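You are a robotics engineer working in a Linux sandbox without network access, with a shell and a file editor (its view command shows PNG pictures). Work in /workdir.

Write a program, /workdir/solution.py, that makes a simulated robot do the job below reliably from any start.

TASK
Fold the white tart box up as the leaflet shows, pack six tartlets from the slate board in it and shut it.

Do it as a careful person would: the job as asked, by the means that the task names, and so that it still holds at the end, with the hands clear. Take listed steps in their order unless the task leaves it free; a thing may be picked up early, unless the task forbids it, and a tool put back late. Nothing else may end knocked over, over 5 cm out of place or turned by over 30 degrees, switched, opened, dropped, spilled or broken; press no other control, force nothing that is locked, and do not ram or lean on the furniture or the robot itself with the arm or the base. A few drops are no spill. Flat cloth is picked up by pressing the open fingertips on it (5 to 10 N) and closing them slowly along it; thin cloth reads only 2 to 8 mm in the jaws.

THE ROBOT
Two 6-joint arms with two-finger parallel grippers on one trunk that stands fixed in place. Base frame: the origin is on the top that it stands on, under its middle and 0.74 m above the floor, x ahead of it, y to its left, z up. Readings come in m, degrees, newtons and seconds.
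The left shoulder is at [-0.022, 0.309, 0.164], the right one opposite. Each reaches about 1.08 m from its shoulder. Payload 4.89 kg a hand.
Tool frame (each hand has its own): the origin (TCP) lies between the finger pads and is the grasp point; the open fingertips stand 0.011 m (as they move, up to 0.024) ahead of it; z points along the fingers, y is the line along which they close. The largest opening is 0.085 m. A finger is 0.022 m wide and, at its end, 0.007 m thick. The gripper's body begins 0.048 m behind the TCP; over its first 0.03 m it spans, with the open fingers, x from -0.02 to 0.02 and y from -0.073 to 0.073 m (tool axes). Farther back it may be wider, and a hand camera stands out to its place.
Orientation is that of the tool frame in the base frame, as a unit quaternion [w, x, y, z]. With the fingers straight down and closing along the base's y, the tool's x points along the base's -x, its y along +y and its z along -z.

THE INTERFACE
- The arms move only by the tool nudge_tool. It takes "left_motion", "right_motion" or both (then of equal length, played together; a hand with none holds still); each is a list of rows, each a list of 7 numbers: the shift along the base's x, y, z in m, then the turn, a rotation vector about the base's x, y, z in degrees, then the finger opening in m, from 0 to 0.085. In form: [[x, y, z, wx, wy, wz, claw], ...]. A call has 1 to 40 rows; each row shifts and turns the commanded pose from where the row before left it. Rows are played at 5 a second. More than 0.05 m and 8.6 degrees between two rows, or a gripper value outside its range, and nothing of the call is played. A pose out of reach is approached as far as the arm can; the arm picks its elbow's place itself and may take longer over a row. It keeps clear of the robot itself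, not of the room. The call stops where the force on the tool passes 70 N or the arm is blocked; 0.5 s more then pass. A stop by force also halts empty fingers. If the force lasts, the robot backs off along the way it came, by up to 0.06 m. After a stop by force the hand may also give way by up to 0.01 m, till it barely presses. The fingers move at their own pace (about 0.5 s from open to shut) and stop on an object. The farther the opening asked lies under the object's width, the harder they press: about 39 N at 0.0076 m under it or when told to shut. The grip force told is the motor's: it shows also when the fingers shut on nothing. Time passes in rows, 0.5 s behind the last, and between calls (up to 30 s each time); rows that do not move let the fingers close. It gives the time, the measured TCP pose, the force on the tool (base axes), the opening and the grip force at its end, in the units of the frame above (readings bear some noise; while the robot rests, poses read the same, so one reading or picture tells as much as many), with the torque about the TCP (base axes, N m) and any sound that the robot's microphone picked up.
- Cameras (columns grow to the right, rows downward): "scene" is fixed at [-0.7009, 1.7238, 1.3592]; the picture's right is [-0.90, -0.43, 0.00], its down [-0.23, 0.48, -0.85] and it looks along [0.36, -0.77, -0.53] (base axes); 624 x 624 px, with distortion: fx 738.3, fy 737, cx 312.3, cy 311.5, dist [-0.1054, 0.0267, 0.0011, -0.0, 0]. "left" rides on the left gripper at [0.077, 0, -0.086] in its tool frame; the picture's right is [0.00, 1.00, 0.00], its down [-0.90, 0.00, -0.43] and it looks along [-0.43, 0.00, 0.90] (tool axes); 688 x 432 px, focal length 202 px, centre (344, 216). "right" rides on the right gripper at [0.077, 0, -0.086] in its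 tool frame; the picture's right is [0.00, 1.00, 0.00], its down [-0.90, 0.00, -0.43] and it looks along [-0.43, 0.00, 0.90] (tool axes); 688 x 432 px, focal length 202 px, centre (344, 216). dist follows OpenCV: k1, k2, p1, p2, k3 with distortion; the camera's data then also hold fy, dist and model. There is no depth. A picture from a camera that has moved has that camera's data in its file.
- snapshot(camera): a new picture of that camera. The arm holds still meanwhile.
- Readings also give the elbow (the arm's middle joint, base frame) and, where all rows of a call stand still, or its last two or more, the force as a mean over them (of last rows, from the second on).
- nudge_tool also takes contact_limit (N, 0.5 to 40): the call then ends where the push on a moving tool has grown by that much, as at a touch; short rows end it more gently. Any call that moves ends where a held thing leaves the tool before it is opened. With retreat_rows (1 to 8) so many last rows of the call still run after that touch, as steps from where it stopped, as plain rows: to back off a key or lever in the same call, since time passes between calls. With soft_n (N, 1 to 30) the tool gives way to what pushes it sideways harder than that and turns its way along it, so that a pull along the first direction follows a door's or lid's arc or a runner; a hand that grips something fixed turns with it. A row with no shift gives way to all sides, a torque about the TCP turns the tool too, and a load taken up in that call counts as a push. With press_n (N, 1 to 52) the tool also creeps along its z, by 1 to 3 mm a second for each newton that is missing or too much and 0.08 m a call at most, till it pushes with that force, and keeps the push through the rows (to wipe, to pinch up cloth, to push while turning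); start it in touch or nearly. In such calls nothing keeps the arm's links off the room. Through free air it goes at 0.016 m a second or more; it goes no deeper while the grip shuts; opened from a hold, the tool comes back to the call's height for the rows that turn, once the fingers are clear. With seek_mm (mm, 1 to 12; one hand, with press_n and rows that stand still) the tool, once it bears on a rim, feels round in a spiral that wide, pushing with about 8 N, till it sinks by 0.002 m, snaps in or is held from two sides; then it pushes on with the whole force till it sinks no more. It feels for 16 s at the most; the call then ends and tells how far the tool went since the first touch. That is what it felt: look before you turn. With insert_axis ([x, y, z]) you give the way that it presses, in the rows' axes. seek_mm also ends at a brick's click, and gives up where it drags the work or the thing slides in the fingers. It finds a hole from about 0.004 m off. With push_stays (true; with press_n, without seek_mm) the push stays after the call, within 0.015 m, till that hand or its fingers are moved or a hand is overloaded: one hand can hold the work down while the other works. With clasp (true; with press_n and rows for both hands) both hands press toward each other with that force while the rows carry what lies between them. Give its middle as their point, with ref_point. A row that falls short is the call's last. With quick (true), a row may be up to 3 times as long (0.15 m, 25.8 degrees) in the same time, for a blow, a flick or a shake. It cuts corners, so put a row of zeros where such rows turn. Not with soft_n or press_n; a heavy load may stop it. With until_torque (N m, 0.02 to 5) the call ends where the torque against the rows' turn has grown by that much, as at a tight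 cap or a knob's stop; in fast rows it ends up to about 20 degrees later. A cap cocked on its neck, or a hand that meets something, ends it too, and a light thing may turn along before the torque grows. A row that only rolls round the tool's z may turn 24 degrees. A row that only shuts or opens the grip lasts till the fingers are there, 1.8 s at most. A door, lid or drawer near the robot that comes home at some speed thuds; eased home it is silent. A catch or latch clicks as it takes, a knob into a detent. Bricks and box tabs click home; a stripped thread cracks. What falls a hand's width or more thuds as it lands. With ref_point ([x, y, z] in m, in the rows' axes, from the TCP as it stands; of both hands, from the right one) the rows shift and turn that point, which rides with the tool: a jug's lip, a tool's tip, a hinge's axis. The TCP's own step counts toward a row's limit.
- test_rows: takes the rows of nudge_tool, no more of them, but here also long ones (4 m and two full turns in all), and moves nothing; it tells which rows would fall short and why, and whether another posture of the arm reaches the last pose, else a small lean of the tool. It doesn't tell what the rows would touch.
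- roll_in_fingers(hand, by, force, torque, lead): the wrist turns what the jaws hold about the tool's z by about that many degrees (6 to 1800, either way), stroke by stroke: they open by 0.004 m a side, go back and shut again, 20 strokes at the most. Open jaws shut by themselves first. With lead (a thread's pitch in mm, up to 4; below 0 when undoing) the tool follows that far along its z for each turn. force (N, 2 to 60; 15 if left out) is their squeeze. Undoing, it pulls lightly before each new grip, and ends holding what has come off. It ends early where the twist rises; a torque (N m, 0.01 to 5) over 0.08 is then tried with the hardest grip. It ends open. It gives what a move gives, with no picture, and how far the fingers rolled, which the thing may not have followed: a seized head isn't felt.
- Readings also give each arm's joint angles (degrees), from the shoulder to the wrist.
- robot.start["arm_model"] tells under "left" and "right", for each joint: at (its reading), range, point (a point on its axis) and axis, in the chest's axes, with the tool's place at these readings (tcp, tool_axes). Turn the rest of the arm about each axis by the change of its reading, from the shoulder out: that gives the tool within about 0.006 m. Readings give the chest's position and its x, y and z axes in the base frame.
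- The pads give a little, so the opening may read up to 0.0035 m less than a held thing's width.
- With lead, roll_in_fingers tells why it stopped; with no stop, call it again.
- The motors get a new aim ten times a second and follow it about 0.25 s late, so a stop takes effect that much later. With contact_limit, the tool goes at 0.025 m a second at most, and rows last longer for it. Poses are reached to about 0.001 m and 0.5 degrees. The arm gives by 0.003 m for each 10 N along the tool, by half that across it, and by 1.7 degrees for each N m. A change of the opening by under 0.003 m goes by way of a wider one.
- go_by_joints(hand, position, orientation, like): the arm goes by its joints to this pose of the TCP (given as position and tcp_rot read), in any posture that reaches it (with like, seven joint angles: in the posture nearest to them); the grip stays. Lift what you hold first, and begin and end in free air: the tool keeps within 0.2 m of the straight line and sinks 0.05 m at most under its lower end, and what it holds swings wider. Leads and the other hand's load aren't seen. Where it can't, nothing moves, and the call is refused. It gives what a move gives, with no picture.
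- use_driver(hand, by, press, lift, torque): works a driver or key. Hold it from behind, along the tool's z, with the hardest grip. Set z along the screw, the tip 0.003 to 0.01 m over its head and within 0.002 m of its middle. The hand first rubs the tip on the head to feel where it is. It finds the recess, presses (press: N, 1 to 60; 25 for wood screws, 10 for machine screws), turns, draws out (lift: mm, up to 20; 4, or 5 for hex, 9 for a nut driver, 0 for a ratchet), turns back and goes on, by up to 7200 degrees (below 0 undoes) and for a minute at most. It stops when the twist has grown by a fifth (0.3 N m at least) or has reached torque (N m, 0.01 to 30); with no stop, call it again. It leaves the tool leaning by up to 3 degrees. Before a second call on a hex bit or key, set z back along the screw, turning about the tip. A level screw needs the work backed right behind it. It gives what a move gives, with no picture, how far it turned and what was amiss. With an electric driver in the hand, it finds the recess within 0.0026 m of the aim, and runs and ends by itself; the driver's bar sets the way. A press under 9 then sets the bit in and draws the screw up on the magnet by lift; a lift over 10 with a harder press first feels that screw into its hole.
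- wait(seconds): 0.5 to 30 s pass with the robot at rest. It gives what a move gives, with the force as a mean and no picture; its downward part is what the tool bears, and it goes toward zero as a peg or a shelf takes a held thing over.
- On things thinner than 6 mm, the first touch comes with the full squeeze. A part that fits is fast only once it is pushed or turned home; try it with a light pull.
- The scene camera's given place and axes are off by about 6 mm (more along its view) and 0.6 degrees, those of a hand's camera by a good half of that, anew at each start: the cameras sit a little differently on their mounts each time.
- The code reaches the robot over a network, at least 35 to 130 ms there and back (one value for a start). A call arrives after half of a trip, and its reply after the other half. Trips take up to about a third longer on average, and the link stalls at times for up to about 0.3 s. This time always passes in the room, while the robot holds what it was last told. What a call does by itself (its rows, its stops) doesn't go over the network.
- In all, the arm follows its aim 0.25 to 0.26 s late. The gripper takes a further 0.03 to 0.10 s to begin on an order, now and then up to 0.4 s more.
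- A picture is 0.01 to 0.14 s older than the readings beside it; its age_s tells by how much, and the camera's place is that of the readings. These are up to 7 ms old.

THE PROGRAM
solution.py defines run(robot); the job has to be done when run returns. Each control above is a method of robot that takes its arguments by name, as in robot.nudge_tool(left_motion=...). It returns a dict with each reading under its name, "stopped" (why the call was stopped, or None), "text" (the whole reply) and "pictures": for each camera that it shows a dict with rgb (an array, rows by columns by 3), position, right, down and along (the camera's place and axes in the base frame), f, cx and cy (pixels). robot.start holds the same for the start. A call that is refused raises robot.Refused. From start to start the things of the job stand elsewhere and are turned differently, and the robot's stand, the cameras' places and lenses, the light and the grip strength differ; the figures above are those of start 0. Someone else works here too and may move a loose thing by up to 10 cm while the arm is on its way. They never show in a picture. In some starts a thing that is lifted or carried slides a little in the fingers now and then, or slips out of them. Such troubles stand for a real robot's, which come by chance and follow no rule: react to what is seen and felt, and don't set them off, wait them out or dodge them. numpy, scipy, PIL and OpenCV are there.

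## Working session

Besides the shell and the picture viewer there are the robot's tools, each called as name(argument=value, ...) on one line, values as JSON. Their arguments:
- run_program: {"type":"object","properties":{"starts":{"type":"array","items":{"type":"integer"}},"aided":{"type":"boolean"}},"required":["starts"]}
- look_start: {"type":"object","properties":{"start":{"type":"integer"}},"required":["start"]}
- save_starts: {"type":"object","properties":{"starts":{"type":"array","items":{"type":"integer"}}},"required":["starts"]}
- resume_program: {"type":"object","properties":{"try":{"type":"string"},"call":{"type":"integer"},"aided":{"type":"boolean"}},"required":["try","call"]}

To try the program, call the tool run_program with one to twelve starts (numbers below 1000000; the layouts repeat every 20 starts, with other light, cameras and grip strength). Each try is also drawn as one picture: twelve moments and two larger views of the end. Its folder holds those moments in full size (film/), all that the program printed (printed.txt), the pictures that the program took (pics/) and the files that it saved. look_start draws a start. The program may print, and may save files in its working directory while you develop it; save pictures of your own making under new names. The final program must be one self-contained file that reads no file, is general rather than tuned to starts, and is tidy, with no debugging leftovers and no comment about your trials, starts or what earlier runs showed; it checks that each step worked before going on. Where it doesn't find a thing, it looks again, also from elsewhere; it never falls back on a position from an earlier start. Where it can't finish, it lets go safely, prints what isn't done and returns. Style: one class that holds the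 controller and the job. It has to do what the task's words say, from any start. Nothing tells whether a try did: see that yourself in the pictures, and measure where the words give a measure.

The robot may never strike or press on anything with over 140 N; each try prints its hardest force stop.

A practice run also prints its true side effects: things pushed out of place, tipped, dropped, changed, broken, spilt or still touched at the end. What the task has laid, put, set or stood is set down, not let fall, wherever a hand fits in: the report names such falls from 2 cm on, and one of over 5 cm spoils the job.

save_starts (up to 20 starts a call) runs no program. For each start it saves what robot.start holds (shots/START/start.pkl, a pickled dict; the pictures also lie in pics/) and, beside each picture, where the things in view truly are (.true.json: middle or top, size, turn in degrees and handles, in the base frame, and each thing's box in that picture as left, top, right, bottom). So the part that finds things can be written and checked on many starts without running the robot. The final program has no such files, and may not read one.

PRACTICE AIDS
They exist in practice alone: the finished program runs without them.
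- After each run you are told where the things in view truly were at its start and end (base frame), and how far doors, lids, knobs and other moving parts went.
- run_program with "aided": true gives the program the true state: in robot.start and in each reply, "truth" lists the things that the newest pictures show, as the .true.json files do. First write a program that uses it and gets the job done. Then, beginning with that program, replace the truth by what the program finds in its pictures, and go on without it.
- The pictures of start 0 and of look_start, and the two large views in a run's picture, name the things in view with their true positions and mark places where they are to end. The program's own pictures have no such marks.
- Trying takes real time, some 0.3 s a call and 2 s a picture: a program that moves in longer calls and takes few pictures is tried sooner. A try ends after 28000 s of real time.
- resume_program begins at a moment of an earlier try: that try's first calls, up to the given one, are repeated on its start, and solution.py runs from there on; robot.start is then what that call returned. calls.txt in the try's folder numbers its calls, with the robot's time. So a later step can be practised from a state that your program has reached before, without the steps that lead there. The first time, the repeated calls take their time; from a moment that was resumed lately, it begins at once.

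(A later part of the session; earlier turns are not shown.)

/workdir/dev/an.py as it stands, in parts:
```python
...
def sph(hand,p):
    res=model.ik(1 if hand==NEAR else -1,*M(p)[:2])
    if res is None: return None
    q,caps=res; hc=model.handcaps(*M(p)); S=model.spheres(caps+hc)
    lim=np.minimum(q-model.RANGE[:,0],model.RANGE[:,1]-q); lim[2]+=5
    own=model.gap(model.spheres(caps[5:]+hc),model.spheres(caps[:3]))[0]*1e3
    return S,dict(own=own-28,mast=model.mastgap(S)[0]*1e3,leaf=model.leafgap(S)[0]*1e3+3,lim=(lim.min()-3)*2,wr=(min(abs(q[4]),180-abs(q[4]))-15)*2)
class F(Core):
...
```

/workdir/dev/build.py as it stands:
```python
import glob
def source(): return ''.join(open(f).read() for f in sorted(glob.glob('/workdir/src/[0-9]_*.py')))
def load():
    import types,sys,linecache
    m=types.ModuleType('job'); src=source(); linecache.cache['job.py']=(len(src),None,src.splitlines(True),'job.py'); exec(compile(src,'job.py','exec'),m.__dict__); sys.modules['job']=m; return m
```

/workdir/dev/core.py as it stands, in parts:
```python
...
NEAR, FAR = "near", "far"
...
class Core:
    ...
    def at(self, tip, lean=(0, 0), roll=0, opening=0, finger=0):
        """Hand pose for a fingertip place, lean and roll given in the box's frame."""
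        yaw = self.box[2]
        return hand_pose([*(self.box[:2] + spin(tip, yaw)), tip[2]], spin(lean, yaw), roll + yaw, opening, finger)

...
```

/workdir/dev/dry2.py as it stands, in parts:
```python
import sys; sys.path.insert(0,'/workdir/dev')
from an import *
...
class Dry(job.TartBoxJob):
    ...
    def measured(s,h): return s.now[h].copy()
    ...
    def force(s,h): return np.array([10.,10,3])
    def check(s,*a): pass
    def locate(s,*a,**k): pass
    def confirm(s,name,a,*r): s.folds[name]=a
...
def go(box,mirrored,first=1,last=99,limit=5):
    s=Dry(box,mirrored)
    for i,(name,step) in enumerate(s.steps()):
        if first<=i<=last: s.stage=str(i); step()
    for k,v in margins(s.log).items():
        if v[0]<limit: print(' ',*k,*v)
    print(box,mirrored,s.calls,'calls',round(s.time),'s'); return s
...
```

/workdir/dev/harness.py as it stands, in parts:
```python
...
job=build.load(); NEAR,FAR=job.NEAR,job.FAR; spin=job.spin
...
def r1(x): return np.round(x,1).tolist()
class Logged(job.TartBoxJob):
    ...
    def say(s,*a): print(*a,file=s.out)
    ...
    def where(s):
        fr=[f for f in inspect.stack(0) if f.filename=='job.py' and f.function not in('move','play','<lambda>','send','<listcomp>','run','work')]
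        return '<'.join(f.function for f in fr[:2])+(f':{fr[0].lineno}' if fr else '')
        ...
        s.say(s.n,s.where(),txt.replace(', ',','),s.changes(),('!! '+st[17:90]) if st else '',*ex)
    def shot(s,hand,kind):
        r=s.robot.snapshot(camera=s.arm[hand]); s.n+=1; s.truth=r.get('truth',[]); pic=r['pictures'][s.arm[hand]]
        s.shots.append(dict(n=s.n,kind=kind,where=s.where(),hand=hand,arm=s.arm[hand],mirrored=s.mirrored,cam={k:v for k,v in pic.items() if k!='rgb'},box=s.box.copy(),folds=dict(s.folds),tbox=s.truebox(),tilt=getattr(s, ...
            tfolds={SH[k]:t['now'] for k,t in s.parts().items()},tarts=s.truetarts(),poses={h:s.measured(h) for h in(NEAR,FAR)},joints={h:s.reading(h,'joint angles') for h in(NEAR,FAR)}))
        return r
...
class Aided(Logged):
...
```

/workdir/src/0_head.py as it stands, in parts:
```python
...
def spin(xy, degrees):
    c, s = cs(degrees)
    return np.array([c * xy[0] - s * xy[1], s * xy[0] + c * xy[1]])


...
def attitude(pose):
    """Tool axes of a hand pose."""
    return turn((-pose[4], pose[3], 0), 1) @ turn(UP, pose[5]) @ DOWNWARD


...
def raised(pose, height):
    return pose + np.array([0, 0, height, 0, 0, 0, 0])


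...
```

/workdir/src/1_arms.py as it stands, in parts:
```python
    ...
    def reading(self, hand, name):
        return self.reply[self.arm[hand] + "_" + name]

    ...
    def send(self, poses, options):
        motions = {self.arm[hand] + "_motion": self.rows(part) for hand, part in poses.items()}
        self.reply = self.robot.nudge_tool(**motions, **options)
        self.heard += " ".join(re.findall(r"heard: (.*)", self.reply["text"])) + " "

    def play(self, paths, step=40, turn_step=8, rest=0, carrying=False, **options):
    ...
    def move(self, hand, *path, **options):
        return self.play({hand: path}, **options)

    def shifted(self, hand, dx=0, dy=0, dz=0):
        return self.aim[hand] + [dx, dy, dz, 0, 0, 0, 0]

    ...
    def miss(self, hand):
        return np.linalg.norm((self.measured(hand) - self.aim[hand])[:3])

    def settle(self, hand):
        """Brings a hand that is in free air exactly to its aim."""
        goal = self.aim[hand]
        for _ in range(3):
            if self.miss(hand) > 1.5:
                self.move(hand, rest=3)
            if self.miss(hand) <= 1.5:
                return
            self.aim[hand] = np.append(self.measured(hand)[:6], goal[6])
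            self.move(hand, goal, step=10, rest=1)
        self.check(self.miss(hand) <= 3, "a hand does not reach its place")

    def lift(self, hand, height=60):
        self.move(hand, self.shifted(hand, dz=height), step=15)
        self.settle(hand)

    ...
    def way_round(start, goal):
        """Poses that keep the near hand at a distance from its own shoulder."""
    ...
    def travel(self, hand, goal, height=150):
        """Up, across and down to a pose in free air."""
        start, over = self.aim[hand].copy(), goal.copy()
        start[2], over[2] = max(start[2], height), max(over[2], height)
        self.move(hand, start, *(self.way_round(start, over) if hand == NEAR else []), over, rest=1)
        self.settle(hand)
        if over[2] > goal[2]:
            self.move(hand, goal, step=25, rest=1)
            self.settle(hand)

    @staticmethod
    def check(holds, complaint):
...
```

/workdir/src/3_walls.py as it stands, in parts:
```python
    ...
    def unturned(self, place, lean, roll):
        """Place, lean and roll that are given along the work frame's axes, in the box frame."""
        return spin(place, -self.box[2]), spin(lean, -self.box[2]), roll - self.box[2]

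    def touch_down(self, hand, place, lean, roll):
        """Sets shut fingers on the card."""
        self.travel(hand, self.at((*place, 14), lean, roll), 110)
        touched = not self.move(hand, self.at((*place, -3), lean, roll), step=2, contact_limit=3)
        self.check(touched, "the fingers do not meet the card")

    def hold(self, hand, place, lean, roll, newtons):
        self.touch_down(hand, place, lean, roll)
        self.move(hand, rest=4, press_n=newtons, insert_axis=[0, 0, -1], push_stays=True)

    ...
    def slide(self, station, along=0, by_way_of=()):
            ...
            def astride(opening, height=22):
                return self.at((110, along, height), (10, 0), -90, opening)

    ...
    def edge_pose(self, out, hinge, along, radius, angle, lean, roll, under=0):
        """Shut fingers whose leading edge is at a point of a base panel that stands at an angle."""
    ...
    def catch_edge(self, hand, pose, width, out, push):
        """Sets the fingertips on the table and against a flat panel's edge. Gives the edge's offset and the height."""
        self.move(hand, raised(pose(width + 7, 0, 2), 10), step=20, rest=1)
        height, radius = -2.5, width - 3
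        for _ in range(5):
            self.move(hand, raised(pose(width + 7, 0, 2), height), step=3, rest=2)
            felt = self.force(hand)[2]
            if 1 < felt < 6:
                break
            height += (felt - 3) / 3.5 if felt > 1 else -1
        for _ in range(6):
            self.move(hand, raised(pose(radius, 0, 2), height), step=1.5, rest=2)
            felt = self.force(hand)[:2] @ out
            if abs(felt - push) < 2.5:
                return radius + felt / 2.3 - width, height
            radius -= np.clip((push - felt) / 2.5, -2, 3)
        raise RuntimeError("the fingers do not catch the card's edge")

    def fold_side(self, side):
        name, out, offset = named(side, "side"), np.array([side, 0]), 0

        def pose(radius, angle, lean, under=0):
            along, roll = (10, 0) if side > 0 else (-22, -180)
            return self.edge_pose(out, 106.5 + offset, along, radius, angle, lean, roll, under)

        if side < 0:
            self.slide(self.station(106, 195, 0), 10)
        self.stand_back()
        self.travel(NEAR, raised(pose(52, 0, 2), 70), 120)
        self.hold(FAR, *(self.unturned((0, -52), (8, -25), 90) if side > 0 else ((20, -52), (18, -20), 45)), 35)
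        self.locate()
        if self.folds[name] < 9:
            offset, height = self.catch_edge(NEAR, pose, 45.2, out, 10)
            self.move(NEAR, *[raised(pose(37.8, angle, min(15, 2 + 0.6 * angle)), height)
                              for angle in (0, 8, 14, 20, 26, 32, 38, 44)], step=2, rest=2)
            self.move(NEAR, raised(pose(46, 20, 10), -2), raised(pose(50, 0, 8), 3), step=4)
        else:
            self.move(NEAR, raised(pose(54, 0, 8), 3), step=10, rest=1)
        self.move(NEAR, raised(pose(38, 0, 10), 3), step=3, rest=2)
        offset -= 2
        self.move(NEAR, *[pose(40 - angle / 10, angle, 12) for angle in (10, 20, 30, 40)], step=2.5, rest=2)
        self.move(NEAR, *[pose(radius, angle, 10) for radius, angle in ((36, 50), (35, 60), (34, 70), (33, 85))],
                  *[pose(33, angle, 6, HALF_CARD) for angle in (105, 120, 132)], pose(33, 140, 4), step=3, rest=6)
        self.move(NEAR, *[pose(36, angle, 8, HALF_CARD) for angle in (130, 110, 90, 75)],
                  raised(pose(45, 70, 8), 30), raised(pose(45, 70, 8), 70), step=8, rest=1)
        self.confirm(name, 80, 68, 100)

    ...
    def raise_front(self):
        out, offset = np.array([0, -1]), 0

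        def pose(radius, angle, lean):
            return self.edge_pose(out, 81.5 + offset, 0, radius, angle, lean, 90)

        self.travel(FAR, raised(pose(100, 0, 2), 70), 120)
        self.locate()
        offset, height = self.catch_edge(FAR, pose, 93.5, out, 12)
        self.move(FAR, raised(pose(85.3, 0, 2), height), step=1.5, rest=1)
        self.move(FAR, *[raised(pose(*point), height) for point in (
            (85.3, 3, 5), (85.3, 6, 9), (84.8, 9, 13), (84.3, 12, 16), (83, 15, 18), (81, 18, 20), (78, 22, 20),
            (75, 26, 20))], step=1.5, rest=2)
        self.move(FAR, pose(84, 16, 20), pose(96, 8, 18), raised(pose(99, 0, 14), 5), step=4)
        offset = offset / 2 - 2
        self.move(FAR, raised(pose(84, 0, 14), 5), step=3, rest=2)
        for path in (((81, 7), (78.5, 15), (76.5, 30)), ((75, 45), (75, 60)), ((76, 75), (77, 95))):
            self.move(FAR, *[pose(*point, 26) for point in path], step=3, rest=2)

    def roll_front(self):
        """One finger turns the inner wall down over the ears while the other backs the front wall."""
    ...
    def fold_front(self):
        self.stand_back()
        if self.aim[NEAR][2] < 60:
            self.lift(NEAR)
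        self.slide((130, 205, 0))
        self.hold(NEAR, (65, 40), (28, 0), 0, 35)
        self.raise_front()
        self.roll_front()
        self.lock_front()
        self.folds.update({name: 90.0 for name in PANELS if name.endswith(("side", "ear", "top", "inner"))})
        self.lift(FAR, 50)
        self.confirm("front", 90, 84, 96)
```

```bash
cd /workdir; cat dev/lib.py | cut -c1-200; cat dev/card.py | cut -c1-200
```

```text
import numpy as np, pickle, json, time
from scipy.spatial.transform import Rotation as Rot
from PIL import Image
np.set_printoptions(precision=4, suppress=True, linewidth=160)

def unit(v):
    v=np.asarray(v,float); return v/np.linalg.norm(v)
def rot(axis,deg):
    return Rot.from_rotvec(unit(axis)*np.radians(deg)).as_matrix()
def frame(z,y):
    z=unit(z); y=np.asarray(y,float); y=unit(y-z*(y@z)); return np.column_stack([np.cross(y,z),y,z])
def frame_zx(z,x):
    z=unit(z); x=np.asarray(x,float); x=unit(x-z*(x@z)); return np.column_stack([x,np.cross(z,x),z])
def q2R(q): return Rot.from_quat([q[1],q[2],q[3],q[0]]).as_matrix()
def R2q(R):
    q=Rot.from_matrix(R).as_quat(); return [float(q[3]),float(q[0]),float(q[1]),float(q[2])]

class Dev:
    def __init__(s,robot):
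        s.r=robot; s.last=robot.start; s.cmd={}; s.grip={}; s.n=0
        for h in('left','right'):
            s.cmd[h]=s.pose(h); s.grip[h]=min(0.085,max(0,s.last[h+'_grip_width']))
    def pose(s,h):
        return np.array(s.last[h+'_position'],float), q2R(s.last[h+'_tcp_rot'])
    def show(s,tag=''):
        r=s.last
        print(f"[{tag}] t={r.get('time_s')} stopped={r.get('stopped')}")
        for h in('left','right'):
            if h+'_position' in r:
                print('   ',h,r[h+'_position'],'F',r.get(h+'_ft_force'),'w',r.get(h+'_grip_width'),'gf',r.get(h+'_gripper_force'),'q',r.get(h+'_joint angles'))
    def rows(s,h,wps,step=0.04,ang=7.5):
        p,R=s.cmd[h]; g=s.grip[h]; out=[]
        for wp in wps:
            p2,R2,g2=wp[:3]
            p2=p if p2 is None else np.asarray(p2,float); R2=R if R2 is None else R2; g2=g if g2 is None else g2
            w=np.degrees(Rot.from_matrix(R2@R.T).as_rotvec()); d=p2-p
            n=wp[3] if len(wp)>3 else 1
            n=max(n,int(np.ceil(np.linalg.norm(d)/step)),int(np.ceil(np.linalg.norm(w)/ang)))
            for k in range(n): out.append([*map(float,d/n),*map(float,w/n),float(g+(g2-g)*(k+1)/n)])
            p,R,g=p2,R2,g2
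        return out,(p,R),g
    def move(s,h,wps,step=0.04,ang=7.5,**kw):
        rows,end,g=s.rows(h,wps,step,ang)
        for i in range(0,len(rows),40):
            s.last=s.r.nudge_tool(**{h+'_motion':rows[i:i+40]},**kw); s.n+=1
            if s.last['stopped']:
                s.cmd[h]=s.pose(h); s.grip[h]=g; return s.last
        s.cmd[h]=end; s.grip[h]=g
        return s.last
    def joints(s,h,p,R,like=None):
        kw={} if like is None else {'like':[float(v) for v in like]}
        s.last=s.r.go_by_joints(hand=h,position=[float(v) for v in p],orientation=R2q(R),**kw); s.n+=1
        s.cmd[h]=s.pose(h); return s.last
    def snap(s,cam,name=None):
        r=s.r.snapshot(camera=cam); s.n+=1
        pic=r['pictures'][cam]
        if name:
            Image.fromarray(pic['rgb']).save(name+'.png')
            pickle.dump(r,open(name+'.pkl','wb'))
        return r

import cv2
def project(pic,P):
    d=np.asarray(P,float)-pic['position']
    x=d@pic['right'];y=d@pic['down'];z=d@pic['along']
    z=np.maximum(z,1e-4); x=x/z;y=y/z
    if 'dist' in pic:
        k1,k2,p1,p2,k3=pic['dist']; r2=x*x+y*y; k=1+k1*r2+k2*r2*r2+k3*r2**3
        x,y=x*k+2*p1*x*y+p2*(r2+2*x*x), y*k+p1*(r2+2*y*y)+2*p2*x*y
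    return np.stack([pic['cx']+pic['f']*x,pic['cy']+pic.get('fy',pic['f'])*y],-1)
def ortho(pic,c,yaw,ur,vr,z=0.003,res=0.0005):
    u=np.arange(ur[0],ur[1],res); v=np.arange(vr[1],vr[0],-res)
    U,V=np.meshgrid(u,v); cy,sy=np.cos(np.radians(yaw)),np.sin(np.radians(yaw))
    P=np.stack([c[0]+cy*U-sy*V,c[1]+sy*U+cy*V,np.full_like(U,z)],-1)
    m=project(pic,P).astype(np.float32)-0.5
    return cv2.remap(pic['rgb'],m[...,0],m[...,1],cv2.INTER_CUBIC)

SHORT={'right side':'RS','left side':'LS','right front ear':'RF','left front ear':'LF','right back ear':'RB','left back ear':'LB','front wall':'FW','wall top':'WT','inner wall':'IW','back wall':'BW','
def tstr(r):
    o=[]
    for t in r.get('truth',[]):
        n=t['name']
        if n=='white tart box': o.insert(0,f"box{t['centre']} yaw{t['yaw']} tilt{t['tilt']}")
        elif 'now' in t: o.append(f"{SHORT.get(n[15:],n)}={t['now']:.0f}")
    return o[0]+' '+' '.join(sorted(o[1:])) if o else ''
def boxpose(r):
    b=[t for t in r['truth'] if t['name']=='white tart box'][0]
    return np.array([*b['centre'][:2],0.]), b['yaw']
def say(d,tag,h=None):
    r=d.last; s=f"[{tag}] t={r.get('time_s')}"
    if r.get('stopped'): s+=f" STOP({r['stopped'][:60]})"
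    for hh in ([h] if h else ('left','right')):
        if hh+'_position' in r: s+=f" {hh[0]}:{r[hh+'_position']} F{r.get(hh+'_ft_force')} w{r.get(hh+'_grip_width')}"
    for k in r:
        if 'sound' in k or 'heard' in k or 'micro' in k: s+=f' {k}:{r[k]}'
    print(s,'|',tstr(r))

def tipdepth(w): return float(np.interp(w,[0,0.02,0.04,0.06,0.085],[0.024,0.0242,0.0225,0.019,0.011]))

EU,EV,EZ=np.eye(3)
def lean(y,*tilts):
    """hand pointing down with its y along the given box direction, then its top leaned toward each (direction, deg)"""
    R=frame(-EZ,y)
    for dvec,deg in tilts: R=rot(np.cross(EZ,dvec),deg)@R
    return R
class BoxDev(Dev):
    def setbox(s,c=None,yaw=None):
        if c is None: c,yaw=boxpose(s.last)
        s.c=np.array([c[0],c[1],0.]); s.B=rot([0,0,1],yaw)
    def wp(s,tip,R,w,f=0,n=1):
        Rw=s.B@R
        return (s.c+s.B@(np.array(tip,float)/1000)-Rw@np.array([0,f*w/2,tipdepth(w)]),Rw,w,n)
    def tip(s,h,f=0):
        p,R=s.pose(h); w=s.last[h+'_grip_width']
        return np.round(s.B.T@(p+R@np.array([0,f*w/2,tipdepth(w)])-s.c)*1000,1)
    def tell(s,tag,h,f=0,keys=None):
        r=s.last; F=r.get(h+'_mean force',r.get(h+'_ft_force')); F=np.round(s.B.T@F,1)
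        ts=tstr(r).split(); ang=[x for x in ts if '=' in x and (keys is None or x.split('=')[0] in keys)]
        extra=[l for l in r['text'].split('\n') if not l.startswith(('left','right','time_s','chest','head pan'))]
        b=[t for t in r['truth'] if t['name']=='white tart box'][0]
        print(f"{s.n}:{tag}",s.tip(h,f),'F',F,'w',r[h+'_grip_width'],' '.join(ang),b['centre'],b['yaw'],b['tilt'],' | '.join(e[:70] for e in extra))
    def sync(s,h): s.cmd[h]=s.pose(h)
    def hold(s,h,uv,R,N=25):
        s.move(h,[s.wp((*uv,70),R,0),s.wp((*uv,10),R,0)])
        s.move(h,[s.wp((*uv,-5),R,0,n=8)],contact_limit=3)
        s.move(h,[(None,None,0,4)],press_n=N,push_stays=True,insert_axis=[0,0,-1]); s.sync(h)
STILL=(None,None,None,3)
def sheet(files,out='/tmp/a.png',cols=2,scale=1.0):
    ims=[Image.open(f).convert('RGB') for f in files]
    w=max(i.width for i in ims);h=max(i.height for i in ims)
    W=Image.new('RGB',(w*cols,h*((len(ims)+cols-1)//cols)))
    for i,im in enumerate(ims): W.paste(im,((i%cols)*w,(i//cols)*h))
    W.resize((int(W.width*scale),int(W.height*scale)),Image.LANCZOS).save(out)
from core import *
def _panels():
    P={'base':(None,None,None,[(-106.5,-81.5),(106.5,-81.5),(106.5,81.5),(-106.5,81.5)])}
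    band=lambda u,a,b:[(-u,a),(u,a),(u,b),(-u,b)]
    P['FW']=('base',(0,-81.5),(0,-1),band(106.5,-126.7,-81.5))
    P['WT']=('FW',(0,-126.7),(0,-1),band(106.5,-133.4,-126.7))
    P['IW']=('WT',(0,-133.4),(0,-1),band(103,-175,-133.4))
    P['BW']=('base',(0,81.5),(0,1),band(106.5,81.5,126.7))
    P['LID']=('BW',(0,126.7),(0,1),band(103,126.7,280))
    P['FL']=('LID',(0,280),(0,1),[(-97,280),(97,280),(87,316),(-87,316)])
    for s,n in((1,'R'),(-1,'L')):
        m=lambda pts:[(s*u,v) for u,v in pts]
        P[n+'S']=('base',(s*106.5,0),(s,0),m([(106.5,-78.2),(151.7,-78.2),(151.7,78.2),(106.5,78.2)]))
        P[n+'F']=(n+'S',(0,-78.2),(0,-1),m([(109,-78.2),(109,-135.5),(141,-135.5),(150.5,-120.5),(150.5,-78.2)]))
        P[n+'B']=(n+'S',(0,78.2),(0,1),m([(109,78.2),(109,128.8),(141,128.8),(150.5,113.8),(150.5,78.2)]))
        P[n+'W']=('LID',(s*103,0),(s,0),m([(103,133),(120,140),(133,155),(138.5,173),(138.5,259),(103,272)]))
    return P
PANELS=_panels()
def frames(ang):
    T={}
    for n,(par,h,o,_) in PANELS.items():
        if par is None: R=turn((1,0,0),ang.get(n,0)); h=np.array([0,-83,0.]); T[n]=(R,h-R@h); continue
        R=turn((o[1],-o[0],0),ang.get(n,0)); h=np.array([*h,1.5]); Rp,tp=T[par]
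        T[n]=(Rp@R,Rp@(h-R@h)+tp)
    return T
import cv2
def _grid(poly):
    poly=np.array(poly,np.float32); lo,hi=poly.min(0),poly.max(0)
    g=[(u,v) for u in np.linspace(lo[0],hi[0],int((hi[0]-lo[0])/6)+2) for v in np.linspace(lo[1],hi[1],int((hi[1]-lo[1])/6)+2) if cv2.pointPolygonTest(poly,(float(u),float(v)),True)>-0.1]
    return np.column_stack([g,np.full(len(g),1.5)])
GRID={n:_grid(p[3]) for n,p in PANELS.items()}
def cloud(box,ang,names=None):
    T=frames(ang); out={}
    for n in names or PANELS:
        X=GRID[n]@T[n][0].T+T[n][1]; out[n]=X@turn(UP,box[2]).T+[box[0],box[1],0]
    return out
def handboxes(w):
    t=tip_offset(w,0)[2]; B=[]
    for s in(1,-1):
        B+=[('pad',11,(s*w/2,s*(w/2+7)),(t-37.5,t)),('plate',11,(s*(w/2+7),s*(w/2+12)),(t-48,t-7)),('knuckle',15,(s*w/2,s*(w/2+32)),(t-66,t-44))]
    k=62+w*11/85
    B+=[('links',20,(-k,k),(-95,-55)),('palm',20,(-35,35),(-60,-48)),('body',38,(-38,38),(-200,-80))]
    out=[(n,np.array([0,sum(y)/2,sum(z)/2]),np.array([x,abs(y[1]-y[0])/2,abs(z[1]-z[0])/2])) for n,x,y,z in B]
    return out+[('cam',np.array([83,0,-102]),np.array([20,21,20])),('arm',np.array([50,0,-122]),np.array([30,18,12])),('box',np.array([-43,0,-105]),np.array([10,20,20]))]
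def handgap(pose,C,skip=()):
    R=attitude(pose); best=(1e9,)
    for pn,X in C.items():
        L=(X-pose[:3])@R
        for n,c,h in handboxes(pose[6]):
            if (pn,n) in skip or ('*',n) in skip or (pn,'*') in skip: continue
            d=np.abs(L-c)-h; g=(np.linalg.norm(np.maximum(d,0),axis=1)+np.minimum(d.max(1),0)).min()-1.5
            if g<best[0]: best=(round(float(g),1),pn,n)
    return best
def tablegap(pose):
    R=attitude(pose); return min((round(float(pose[2]+(R@c)[2]-np.abs(R[2])@h),1),n) for n,c,h in handboxes(pose[6]) if n!='pad')
```

```bash
cd /workdir; cat dev/an.py | head -30 | cut -c1-200; cat > /tmp/o1.py <<'E'
import sys; sys.path.insert(0,'/workdir/dev')
from dry2 import *
import itertools
def near_path(s,side,along,lean):
    out=np.array([side,0]); roll=0 if side>0 else -180
    return [s.edge_pose(out,104.5,along,r,a,l,roll,u) for r,a,l,u in((52,0,2,0),(33,85,10,0),(32,120,lean,1.5),(30,150,lean,1.5),(29,172,lean,1.5))]
for side,box,mir,alongs in((1,(103,195,-40),0,(10,30)),(1,(115,195,-36),1,(10,25,40)),(1,(103,195,-24),0,(10,25)),(1,(103,195,-10),0,(10,)),(1,(103,195,5),0,(0,10)),(1,(103,195,18),0,(-10,0,10)),(-1,(106,195,0),0,(-22,))):
  for along in alongs:
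    s=Dry(box,bool(mir)); N=[sph(NEAR,p) for p in near_path(s,side,along,10)]
    own=min(min(n[1].values()) for n in N)
    def score(place,lean,roll):
        a=s.unturned(place,lean,roll); F=sph(FAR,s.at((*a[0],3),a[1],a[2]))
        if F is None: return -99
        return min(min(F[1].values()),min(model.gap(n[0],F[0])[0]*1e3-8 for n in N))
    cur=score((0,-52),(8,-25),90) if side>0 else score((20,-52),(18,-20),45)
    best=max((round(score((x,y),(lx,ly),r)),x,y,lx,ly,r) for x in(-40,-20,0,20) for y in(-60,-45) for lx in(0,8,16,24) for ly in(-32,-25,-15) for r in(45,90,135,180))
    print(side,box,along,'near own',round(own),'cur',round(cur),'best',best)
E
python /tmp/o1.py
```

```text
import sys; sys.path.insert(0,'/workdir/dev')
from core import *; import model, pickle
def M(p): return (p[:3]/1000,attitude(p),p[6]/1000)
def mg(near=None,far=None): return model.margins(None if near is None else M(near),None if far is None else M(far))
if __name__=='__main__':
    L=pickle.load(open(sys.argv[1]+'/log.pkl','rb')); calls=[int(a) for a in sys.argv[2:]]
    for st,n,h,part,other,box in L:
        if n in calls:
            for i in sorted({len(part)//3,2*len(part)//3,len(part)-1}):
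                p=part[i]; print(n,i,h,np.round(p).astype(int).tolist(),mg(p,other) if h==NEAR else mg(other,p))
import card
def sph(hand,p):
    res=model.ik(1 if hand==NEAR else -1,*M(p)[:2])
    if res is None: return None
    q,caps=res; hc=model.handcaps(*M(p)); S=model.spheres(caps+hc)
    lim=np.minimum(q-model.RANGE[:,0],model.RANGE[:,1]-q); lim[2]+=5
    own=model.gap(model.spheres(caps[5:]+hc),model.spheres(caps[:3]))[0]*1e3
    return S,dict(own=own-28,mast=model.mastgap(S)[0]*1e3,leaf=model.leafgap(S)[0]*1e3+3,lim=(lim.min()-3)*2,wr=(min(abs(q[4]),180-abs(q[4]))-15)*2)
class F(Core):
    def __init__(s,box): s.box=np.array(box,float)
def best(hand,make,leans,rolls,others=(),extra=None,top=3,cap=25):
    res=[]
    O=[sph(FAR if hand==NEAR else NEAR,o)[0] for o in others]
    for l in leans:
        for r in rolls:
            worst={}
            for i,p in enumerate(make(l,r)):
                x=sph(hand,p)
                if x is None: worst={'ik':-999}; break
                S,m=x
1 (103, 195, -40) 10 near own 34 cur -29 best (15, -40, -45, 8, -25, 135)
1 (103, 195, -40) 30 near own 24 cur -17 best (21, -40, -45, 8, -15, 135)
1 (115, 195, -36) 10 near own 41 cur -27 best (10, -40, -45, 8, -32, 135)
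1 (115, 195, -36) 25 near own 40 cur -15 best (15, -40, -60, 16, -32, 90)
1 (115, 195, -36) 40 near own 38 cur -3 best (20, -40, -60, 24, -32, 90)
1 (103, 195, -24) 10 near own 18 cur -9 best (23, -40, -60, 24, -32, 90)
1 (103, 195, -24) 25 near own 14 cur 3 best (32, -40, -45, 16, -15, 135)
1 (103, 195, -10) 10 near own 11 cur 14 best (34, -20, -60, 24, -32, 90)
1 (103, 195, 5) 0 near own 13 cur 26 best (42, 0, -60, 16, -32, 90)
1 (103, 195, 5) 10 near own 14 cur 36 best (48, 20, -60, 8, -32, 90)
1 (103, 195, 18) -10 near own 17 cur 23 best (47, 20, -60, 16, -32, 90)
1 (103, 195, 18) 0 near own 9 cur 32 best (48, 20, -60, 8, -32, 90)
1 (103, 195, 18) 10 near own 2 cur 40 best (53, 20, -60, 16, -25, 90)
-1 (106, 195, 0) -22 near own 8 cur 23 best (51, 20, -60, 16, -25, 90)
```

```bash
cd /workdir; python - <<'E'
import pickle,numpy as np
np.set_printoptions(precision=1,suppress=True,linewidth=200)
for s in (1,3,5,7,9,11,14,19):
    L=pickle.load(open(f'runs/055_start{s}/shots.pkl','rb'))
    a=L[0]['poses']; b=L[2]['poses']
    c=[x['poses'][x['hand']][:6] for x in L if x['kind']=='calibrate']
    G=((150,120,190,0,0,90),(150,140,220,0,0,0),(110,130,220,0,0,180),(200,150,200,0,0,-90),(110,140,220,0,0,-180),(150,150,220,0,0,0))
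    print(s,a['near'][:6]-[290,190,360,0,0,-90],b['near'][:3]-[320,300,330],b['far'][:3]-[170,130,250],*[(p-g)[:3] for p,g in zip(c,G)])
E
grep -h "commanded" runs/*/printed.txt | cut -c1-330 | sort | uniq | head -3
```

```text
1 [ 1.9  0.   1.4  0.2  0.1 -0.2] [-1.5 -0.4 -1.6] [-4.3 -2.2 -0.3] [-1.4 -1.1  0.2] [ 0.5 -1.   0.2] [ 0.9 -0.5 -0.4] [-1.5 -1.1 -3.4] [-2.6 -1.  -2.6] [-1.8 -1.3 -1.4]
3 [ 1.2 -0.7 -0.1 -0.  -0.2  0. ] [-0.9  0.  -1.1] [-0.3 -2.3  0.3] [0.8 0.9 0.4] [-1.   0.5 -1.1] [ 0.4  1.3 -0.8] [-1.4 -1.4 -1.8] [-0.5  0.7 -1. ] [-1.  -0.3 -0.7]
5 [-1.9  1.1 -0.8  0.2 -0.1  0.1] [-2.5  0.9 -2.3] [0.1 2.3 0.2] [ 0.3 -1.2  0.7] [ 0.2 -0.4  0.2] [ 0.8  0.4 -0.5] [-1.8 -0.1 -2.6] [-1.8  1.2 -1.9] [-3.6  0.1 -2.4]
7 [ 0.5 -0.4 -1.3  0.  -0.3  0.2] [ 0.8  0.2 -0.2] [ 0.8 -1.1  1.2] [1.1 0.  1.2] [-1.1  0.9  0.9] [0.2 0.9 0. ] [ 0.7  1.1 -0.9] [1.  1.8 0.4] [ 0.  -0.7 -0.1]
9 [-0.8 -0.2  0.6  0.  -0.2  0.3] [ 0.5  0.7 -0.3] [-0.2  0.   0.1] [-1.1 -0.6  0.2] [-1.   0.2 -0.2] [0.3 1.3 0.3] [-1.2 -0.2 -0.6] [ 0.8  0.5 -0.3] [-0.8 -0.5  0. ]
11 [-1.9  0.5 -1.1  0.1  0.1 -0.2] [0.3 0.  1.2] [2.  3.2 1.7] [0.9 0.9 1.7] [-0.1  1.5  0.6] [0.9 3.  0.2] [-1.6 -0.5  2.5] [1.6 0.9 1.2] [-0.3  0.   1.1]
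14 [-0.2  1.2  0.6  0.1  0.1 -0.1] [ 1.  -1.3 -1.4] [-2.1  1.4  0.3] [0.7 0.6 1.4] [0.5 0.6 0.4] [ 2.3  1.  -0.1] [-0.7 -1.3 -2.5] [ 0.5 -0.6 -1.1] [-0.2 -1.2 -1.7]
19 [ 0.3  0.8 -0.3  0.   0.2 -0.2] [-1.3 -1.7  2.1] [ 0.  -1.2  0. ] [-0.8 -0.4 -1.3] [ 0.  -0.4 -0.5] [ 0.4  0.4 -1.1] [-2.  -3.2  0.2] [-0.8 -1.9  1.7] [-2.3 -2.2  1.7]
   !! 10 far stopped in row 3 (right hand): the held thing left the tool; the commanded pose is now the measured one
   !! 104 far stopped in row 6 (right hand): the force on the tool passed its limit at 73 N (the readings are from after the stop); the commanded pose is now the me
   !! 11 far stopped in row 3 (right hand): the held thing left the tool; the commanded pose is now the measured one
```

```bash
cd /workdir; cat > solution.py <<'E'
import sys; sys.path.insert(0,'/workdir/dev')
from harness import *
from scipy.spatial.transform import Rotation
def run(robot):
    s=Aided(robot); h=FAR
    def err(tag): print(tag,r1((s.measured(h)-s.aim[h])[:6]),s.reply['time_s'],end=' | ')
    def sync():
        x,y,z,w=Rotation.from_matrix(job.attitude(s.aim[h])).as_quat()
        s.reply=robot.go_by_joints(hand='right',position=(s.aim[h][:3]/1000).tolist(),orientation=[w,x,y,z],like=s.reading(h,'joint angles'))
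    s.move(h,np.array([*s.aim[h][:2],370,0,0,0,0])); P=np.array([170,-20,200,10,-20,90,0.]); s.move(h,P,rest=1); err('first')
    sync(); err('sync'); sync(); err('sync'); print()
    for d in([20,0,0],[20,0,0],[-20,0,0],[-20,0,0],[0,0,20],[0,0,20],[0,20,0],[0,-20,0]):
        s.move(h,s.shifted(h,*d),P,step=10,rest=1); err(str(d))
    print()
    for i in range(6): s.move(h,s.shifted(h,0.7,0,0),rest=1); err('+.7')
    print()
    for i in range(4): s.move(h,s.shifted(h,-0.7,0,0),rest=1); err('-.7')
    print()
    s.aim[h]=s.aim[h]+[0,0,12,0,0,0,0]; err('offset'); sync(); err('sync'); s.move(h,s.shifted(h,dz=-60),step=15,rest=1); err('down'); s.move(h,rest=5); err('rest')
E
```

```text
(no output)
```

run_program(starts=[1], aided=true)

```text
start 1: the program ran to its end; ended at 33 s after 25 calls; force stops 0; side effects: none; picture: runs/056_start1/film.png
truly, at the start (base frame, m): white tart box middle [0.157, 0.199, 0.002], turned -21.0 degrees; tartlet middle [0.057, -0.235, 0.021], turned -104.0 degrees; white tart box inside top [0.157, 0.201, 0.003], turned -21.0 degrees; tartlet middle [0.129, -0.264, 0.021], turned 162.0 degrees; tartlet middle [0.087, -0.16, 0.021], turned -57.0 degrees; tartlet middle [0.159, -0.19, 0.021], turned -151.0 degrees; tart box leaflet middle [0.468, 0.132, 0.133], turned -105.0 degrees; white tart box right front ear middle [0.238, 0.053, 0.002], turned to -0.0 degrees (shut 90.0, open 0.0); white tart box right side middle [0.277, 0.153, 0.002], turned to 0.0 degrees (shut 90.0, open 0.0); white tart box right back ear middle [0.314, 0.25, 0.002], turned to 0.0 degrees (shut 90.0, open 0.0)
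truly, at the end (base frame, m): white tart box middle [0.157, 0.199, 0.002], turned -21.0 degrees; white tart box inside top [0.157, 0.201, 0.003], turned -21.0 degrees; tartlet middle [0.231, -0.219, 0.021], turned 115.0 degrees; white tart box right front ear middle [0.238, 0.053, 0.002], turned to -0.0 degrees (shut 90.0, open 0.0); white tart box inner wall middle [0.101, 0.054, 0.002], turned to 0.0 degrees (shut 90.0, open 0.0); white tart box wall top middle [0.11, 0.078, 0.002], turned to -0.0 degrees (shut 90.0, open 0.0); white tart box front wall middle [0.119, 0.102, 0.002], turned to -0.0 degrees (shut 90.0, open 0.0); white tart box right side middle [0.277, 0.153, 0.002], turned to 0.0 degrees (shut 90.0, open 0.0); slate board middle [0.144, -0.227, 0.006], turned 68.0 degrees; tart box leaflet middle [0.468, 0.132, 0.133], turned -105.0 degrees; white tart box left front ear middle [-0.002, 0.146, 0.002], turned to -0.0 degrees (shut 90.0, open 0.0); white tart box left side middle [0.036, 0.246, 0.002], turned to 0.0 degrees (shut 90.0, open 0.0); white tart box right back ear middle [0.314, 0.25, 0.002], turned to 0.0 degrees (shut 90.0, open 0.0); white tart box back wall middle [0.194, 0.297, 0.002], turned to -0.0 degrees (shut 90.0, open 0.0); white tart box left back ear middle [0.074, 0.343, 0.002], turned to 0.0 degrees (shut 90.0, open 0.0); white tart box right lid wing middle [0.342, 0.349, 0.002], turned to 0.0 degrees (shut 90.0, open 0.0)
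truly, parts that move: white tart box right front ear turns from 90 (shut) to 0 (open) degrees: -0 at the start, -0 to -0 on the way, -0 at the end; white tart box right side turns from 90 (shut) to 0 (open) degrees: 0 at the start, 0 to 0 on the way, 0 at the end; white tart box right back ear turns from 90 (shut) to 0 (open) degrees: 0 at the start, 0 to 0 on the way, 0 at the end; white tart box inner wall turns from 90 (shut) to 0 (open) degrees: 0 at the start, 0 to 0 on the way, 0 at the end; white tart box wall top turns from 90 (shut) to 0 (open) degrees: -0 at the start, -0 to -0 on the way, -0 at the end; white tart box front wall turns from 90 (shut) to 0 (open) degrees: -0 at the start, -0 to -0 on the way, -0 at the end; white tart box left front ear turns from 90 (shut) to 0 (open) degrees: -0 at the start, -0 to -0 on the way, -0 at the end; white tart box left side turns from 90 (shut) to 0 (open) degrees: 0 at the start, 0 to 0 on the way, 0 at the end
first [-1.0, -1.5, 1.9, -0.1, 0.2, 0.0] 5.5 | sync [0.0, 0.0, 0.0, -0.1, 0.0, 0.0] 6.3 | sync [0.0, 0.0, 0.1, -0.1, 0.0, 0.0] 7.1 | 
[20, 0, 0] [-1.5, 1.2, 1.4, -0.1, 0.0, 0.0] 8.7 | [20, 0, 0] [0.0, 0.4, 0.1, -0.1, 0.0, 0.0] 10.2 | [-20, 0, 0] [0.5, -0.1, 0.6, -0.1, 0.0, 0.0] 11.8 | [-20, 0, 0] [-0.4, 0.2, 0.6, -0.1, 0.0, 0.0] 13.3 | [0, 0, 20] [0.0, -0.5, 0.3, -0.1, 0.0, 0.0] 14.9 | [0, 0, 20] [-0.8, -0.2, 0.8, -0.1, 0.0, 0.0] 16.5 | [0, 20, 0] [-0.7, 0.5, 0.8, -0.1, 0.0, 0.0] 18.0 | [0, -20, 0] [0.7, -1.4, 0.6, -0.1, 0.1, 0.0] 19.6 | 
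+.7 [0.0, -1.5, 0.6, -0.1, 0.0, 0.0] 20.6 | +.7 [-0.5, -0.4, 0.5, -0.1, 0.0, 0.0] 21.5 | +.7 [-1.2, -0.4, 0.4, -0.1, 0.0, 0.0] 22.5 | +.7 [-0.6, -0.5, 0.3, -0.1, 0.0, 0.0] 23.5 | +.7 [-0.5, -0.1, 0.1, -0.1, 0.0, 0.0] 24.4 | +.7 [0.4, -0.3, 0.4, -0.1, 0.0, 0.0] 25.4 | 
-.7 [-0.4, 0.0, 0.4, -0.1, 0.0, 0.0] 26.5 | -.7 [-0.5, -0.9, 0.2, -0.1, 0.0, 0.0] 27.5 | -.7 [-0.4, 0.1, -0.7, -0.1, 0.0, 0.0] 28.4 | -.7 [-0.6, -0.4, 0.2, -0.1, 0.0, 0.0] 29.4 | 
offset [-0.6, -0.4, -11.8, -0.1, 0.0, 0.0] 29.4 | sync [0.0, -0.3, 0.0, -0.1, 0.0, 0.0] 30.2 | down [-0.1, 0.6, -0.6, -0.1, 0.0, 0.0] 31.8 | rest [-0.1, 0.6, -0.6, -0.1, 0.0, 0.0] 33.3 |
```

```bash
cd /workdir; python - <<'E'
import re
def sub(f,a,b):
    t=open(f).read(); assert t.count(a)==1,(f,a,t.count(a)); open(f,'w').write(t.replace(a,b))
f='src/1_arms.py'; t=open(f).read()
i=t.index('    def settle'); j=t.index('    def lift')
t=t[:i]+'''    def settle(self, hand):
        """Brings a hand that is in free air exactly to its aim."""
        goal = self.aim[hand]
        x, y, z, w = Rotation.from_matrix(attitude(goal) * np.outer(self.mirror, self.mirror)).as_quat().tolist()
        try:
            self.note(self.robot.go_by_joints(hand=self.arm[hand], position=(goal[:3] * self.mirror / 1000).tolist(),
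                                              orientation=[w, x, y, z], like=self.reading(hand, "joint angles")))
        except self.robot.Refused:
            if self.miss(hand) > 2.5:
                self.aim[hand] = np.append(self.measured(hand)[:6], goal[6])
                self.move(hand, goal, step=10, rest=1)
        self.check(self.miss(hand) < 4, "a hand does not reach its place")

'''+t[j:]
open(f,'w').write(t)
sub(f,'''        self.reply = self.robot.nudge_tool(**motions, **options)
        self.heard += " ".join(re.findall(r"heard: (.*)", self.reply["text"])) + " "
''','''        self.note(self.robot.nudge_tool(**motions, **options))

    def note(self, reply):
        self.reply = reply
        self.heard += " ".join(re.findall(r"heard: (.*)", reply["text"])) + " "
''')
sub(f,'''        self.move(hand, start, *(self.way_round(start, over) if hand == NEAR else []), over, rest=1)
        self.settle(hand)
        if over[2] > goal[2]:
            self.move(hand, goal, step=25, rest=1)
            self.settle(hand)
''','''        self.move(hand, start, *(self.way_round(start, over) if hand == NEAR else []), over, rest=1)
        if over[2] > goal[2]:
            if self.miss(hand) > 4:
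                self.settle(hand)
            self.move(hand, goal, step=25)
        self.settle(hand)
''')
f='src/3_walls.py'
sub(f,'''self.travel(hand, self.at((*place, 14), lean, roll), 110)''','''self.travel(hand, self.at((*place, 13), lean, roll), 110)''')
sub(f,"self.at((110, along, height), (10, 0), -90, opening)","self.at((108.5, along, height), (6, 0), -90, opening)")
sub(f,'''        self.move(hand, raised(pose(width + 7, 0, 2), 10), step=20, rest=1)
        height, radius = -2.5, width - 3
        for _ in range(5):
            self.move(hand, raised(pose(width + 7, 0, 2), height), step=3, rest=2)
''','''        self.move(hand, raised(pose(width + 7, 0, 2), 10), raised(pose(width + 7, 0, 2), 5), step=20)
        self.settle(hand)
        height, radius = -2.0, width - 3
        for _ in range(5):
            self.move(hand, raised(pose(width + 7, 0, 2), height), step=0.7, rest=2)
''')
sub(f,'''            along, roll = (10, 0) if side > 0 else (-22, -180)
''','''            along, roll = (10 + max(-self.box[2] - 10, 0) / 2, 0) if side > 0 else (-22, -180)
''')
sub(f,'''        self.hold(FAR, *(self.unturned((0, -52), (8, -25), 90) if side > 0 else ((20, -52), (18, -20), 45)), 35)
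''','''        self.hold(FAR, (0 if side > 0 else 20, -58), spin((14, -28), -self.box[2]), 90 - self.box[2], 42)
''')
sub(f,'''            self.move(NEAR, raised(pose(46, 20, 10), -2), raised(pose(50, 0, 8), 3), step=4)
''','''            self.move(NEAR, raised(pose(46, 20, 10), -2), raised(pose(52, 0, 8), 3), step=4)
            offset = 0
            self.locate()
''')
sub(f,'''        offset -= 2
''','''        offset = -1
''')
sub(f,'''                  *[pose(33, angle, 6, HALF_CARD) for angle in (105, 120, 132)], pose(33, 140, 4), step=3, rest=6)
        self.move(NEAR, *[pose(36, angle, 8, HALF_CARD) for angle in (130, 110, 90, 75)],
                  raised(pose(45, 70, 8), 30), raised(pose(45, 70, 8), 70), step=8, rest=1)
        self.confirm(name, 80, 68, 100)''','''                  *[pose(32, angle, 8, HALF_CARD) for angle in (105, 120, 135)], step=3)
        self.move(NEAR, *[pose(32, angle, 8, HALF_CARD) for angle in (150, 162, 172)], step=3, rest=6)
        self.move(NEAR, *[pose(35, angle, 8, HALF_CARD) for angle in (150, 130, 110, 90, 78)],
                  raised(pose(45, 72, 8), 30), raised(pose(45, 72, 8), 70), step=8, rest=1)
        self.confirm(name, 90, 80, 102)''')
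sub(f,'''        offset = offset / 2 - 2
''','''        offset = -1
        self.locate()
''')
sub(f,"self.hold(NEAR, (65, 40), (28, 0), 0, 35)","self.hold(NEAR, (65, 40), (28, 0), 0, 42)")
sub(f,'''        self.raise_front()
        self.roll_front()''','''        self.raise_front()
        self.locate()
        self.roll_front()''')
f='dev/harness.py'
sub(f,"    def shot(s,hand,kind):",'''    def settle(s,h):
        m=s.miss(h); t=s.reply['time_s']; n=s.n; super().settle(h); s.n+=1
        if s.n>n+1 or s.reply['time_s']==t or s.miss(h)>1 or s.reply['time_s']>t+2.5 or s.reply['stopped']: s.say(s.n,s.where(),f'SETTLE {m:.1f}->{s.miss(h):.1f} dt{s.reply["time_s"]-t:.1f}',s.reply['stopped'])
    def shot(s,hand,kind):''')
f='dev/dry2.py'
sub(f,"    def check(s,*a): pass","    def check(s,*a): pass\n    def settle(s,*a): pass")
open('solution.py','w').write('''import sys; sys.path.insert(0,'/workdir/dev')
from harness import *
def run(robot): Aided(robot).go()
''')
E
python - <<'E'
import sys; sys.path.insert(0,'/workdir/dev')
from dry2 import *
go((66,167,-11),False,1,9,limit=5); go((198,152,-36),True,1,9,limit=5); go((33,199,18),True,1,4,limit=5)
E
```

```text
  3: near leaf -3 [275, 172, 27, 8, -2, -11, 0]
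(66, 167, -11) False 147 calls 358 s
  3: near NF 3 [200, 162, 30, 6, -5, -36, 0]
  4: near own 3 [30, 173, 30, -8, 0, -180, 0]
  4: near leaf 1 [-55, 173, 27, -8, 0, -180, 0]
(198, 152, -36) True 153 calls 376 s
  3: near own 0 [190, 232, 30, 8, 2, 18, 0]
  4: near own 3 [30, 173, 30, -8, 0, -180, 0]
  4: near leaf 1 [-55, 173, 27, -8, 0, -180, 0]
(33, 199, 18) True 53 calls 135 s
```

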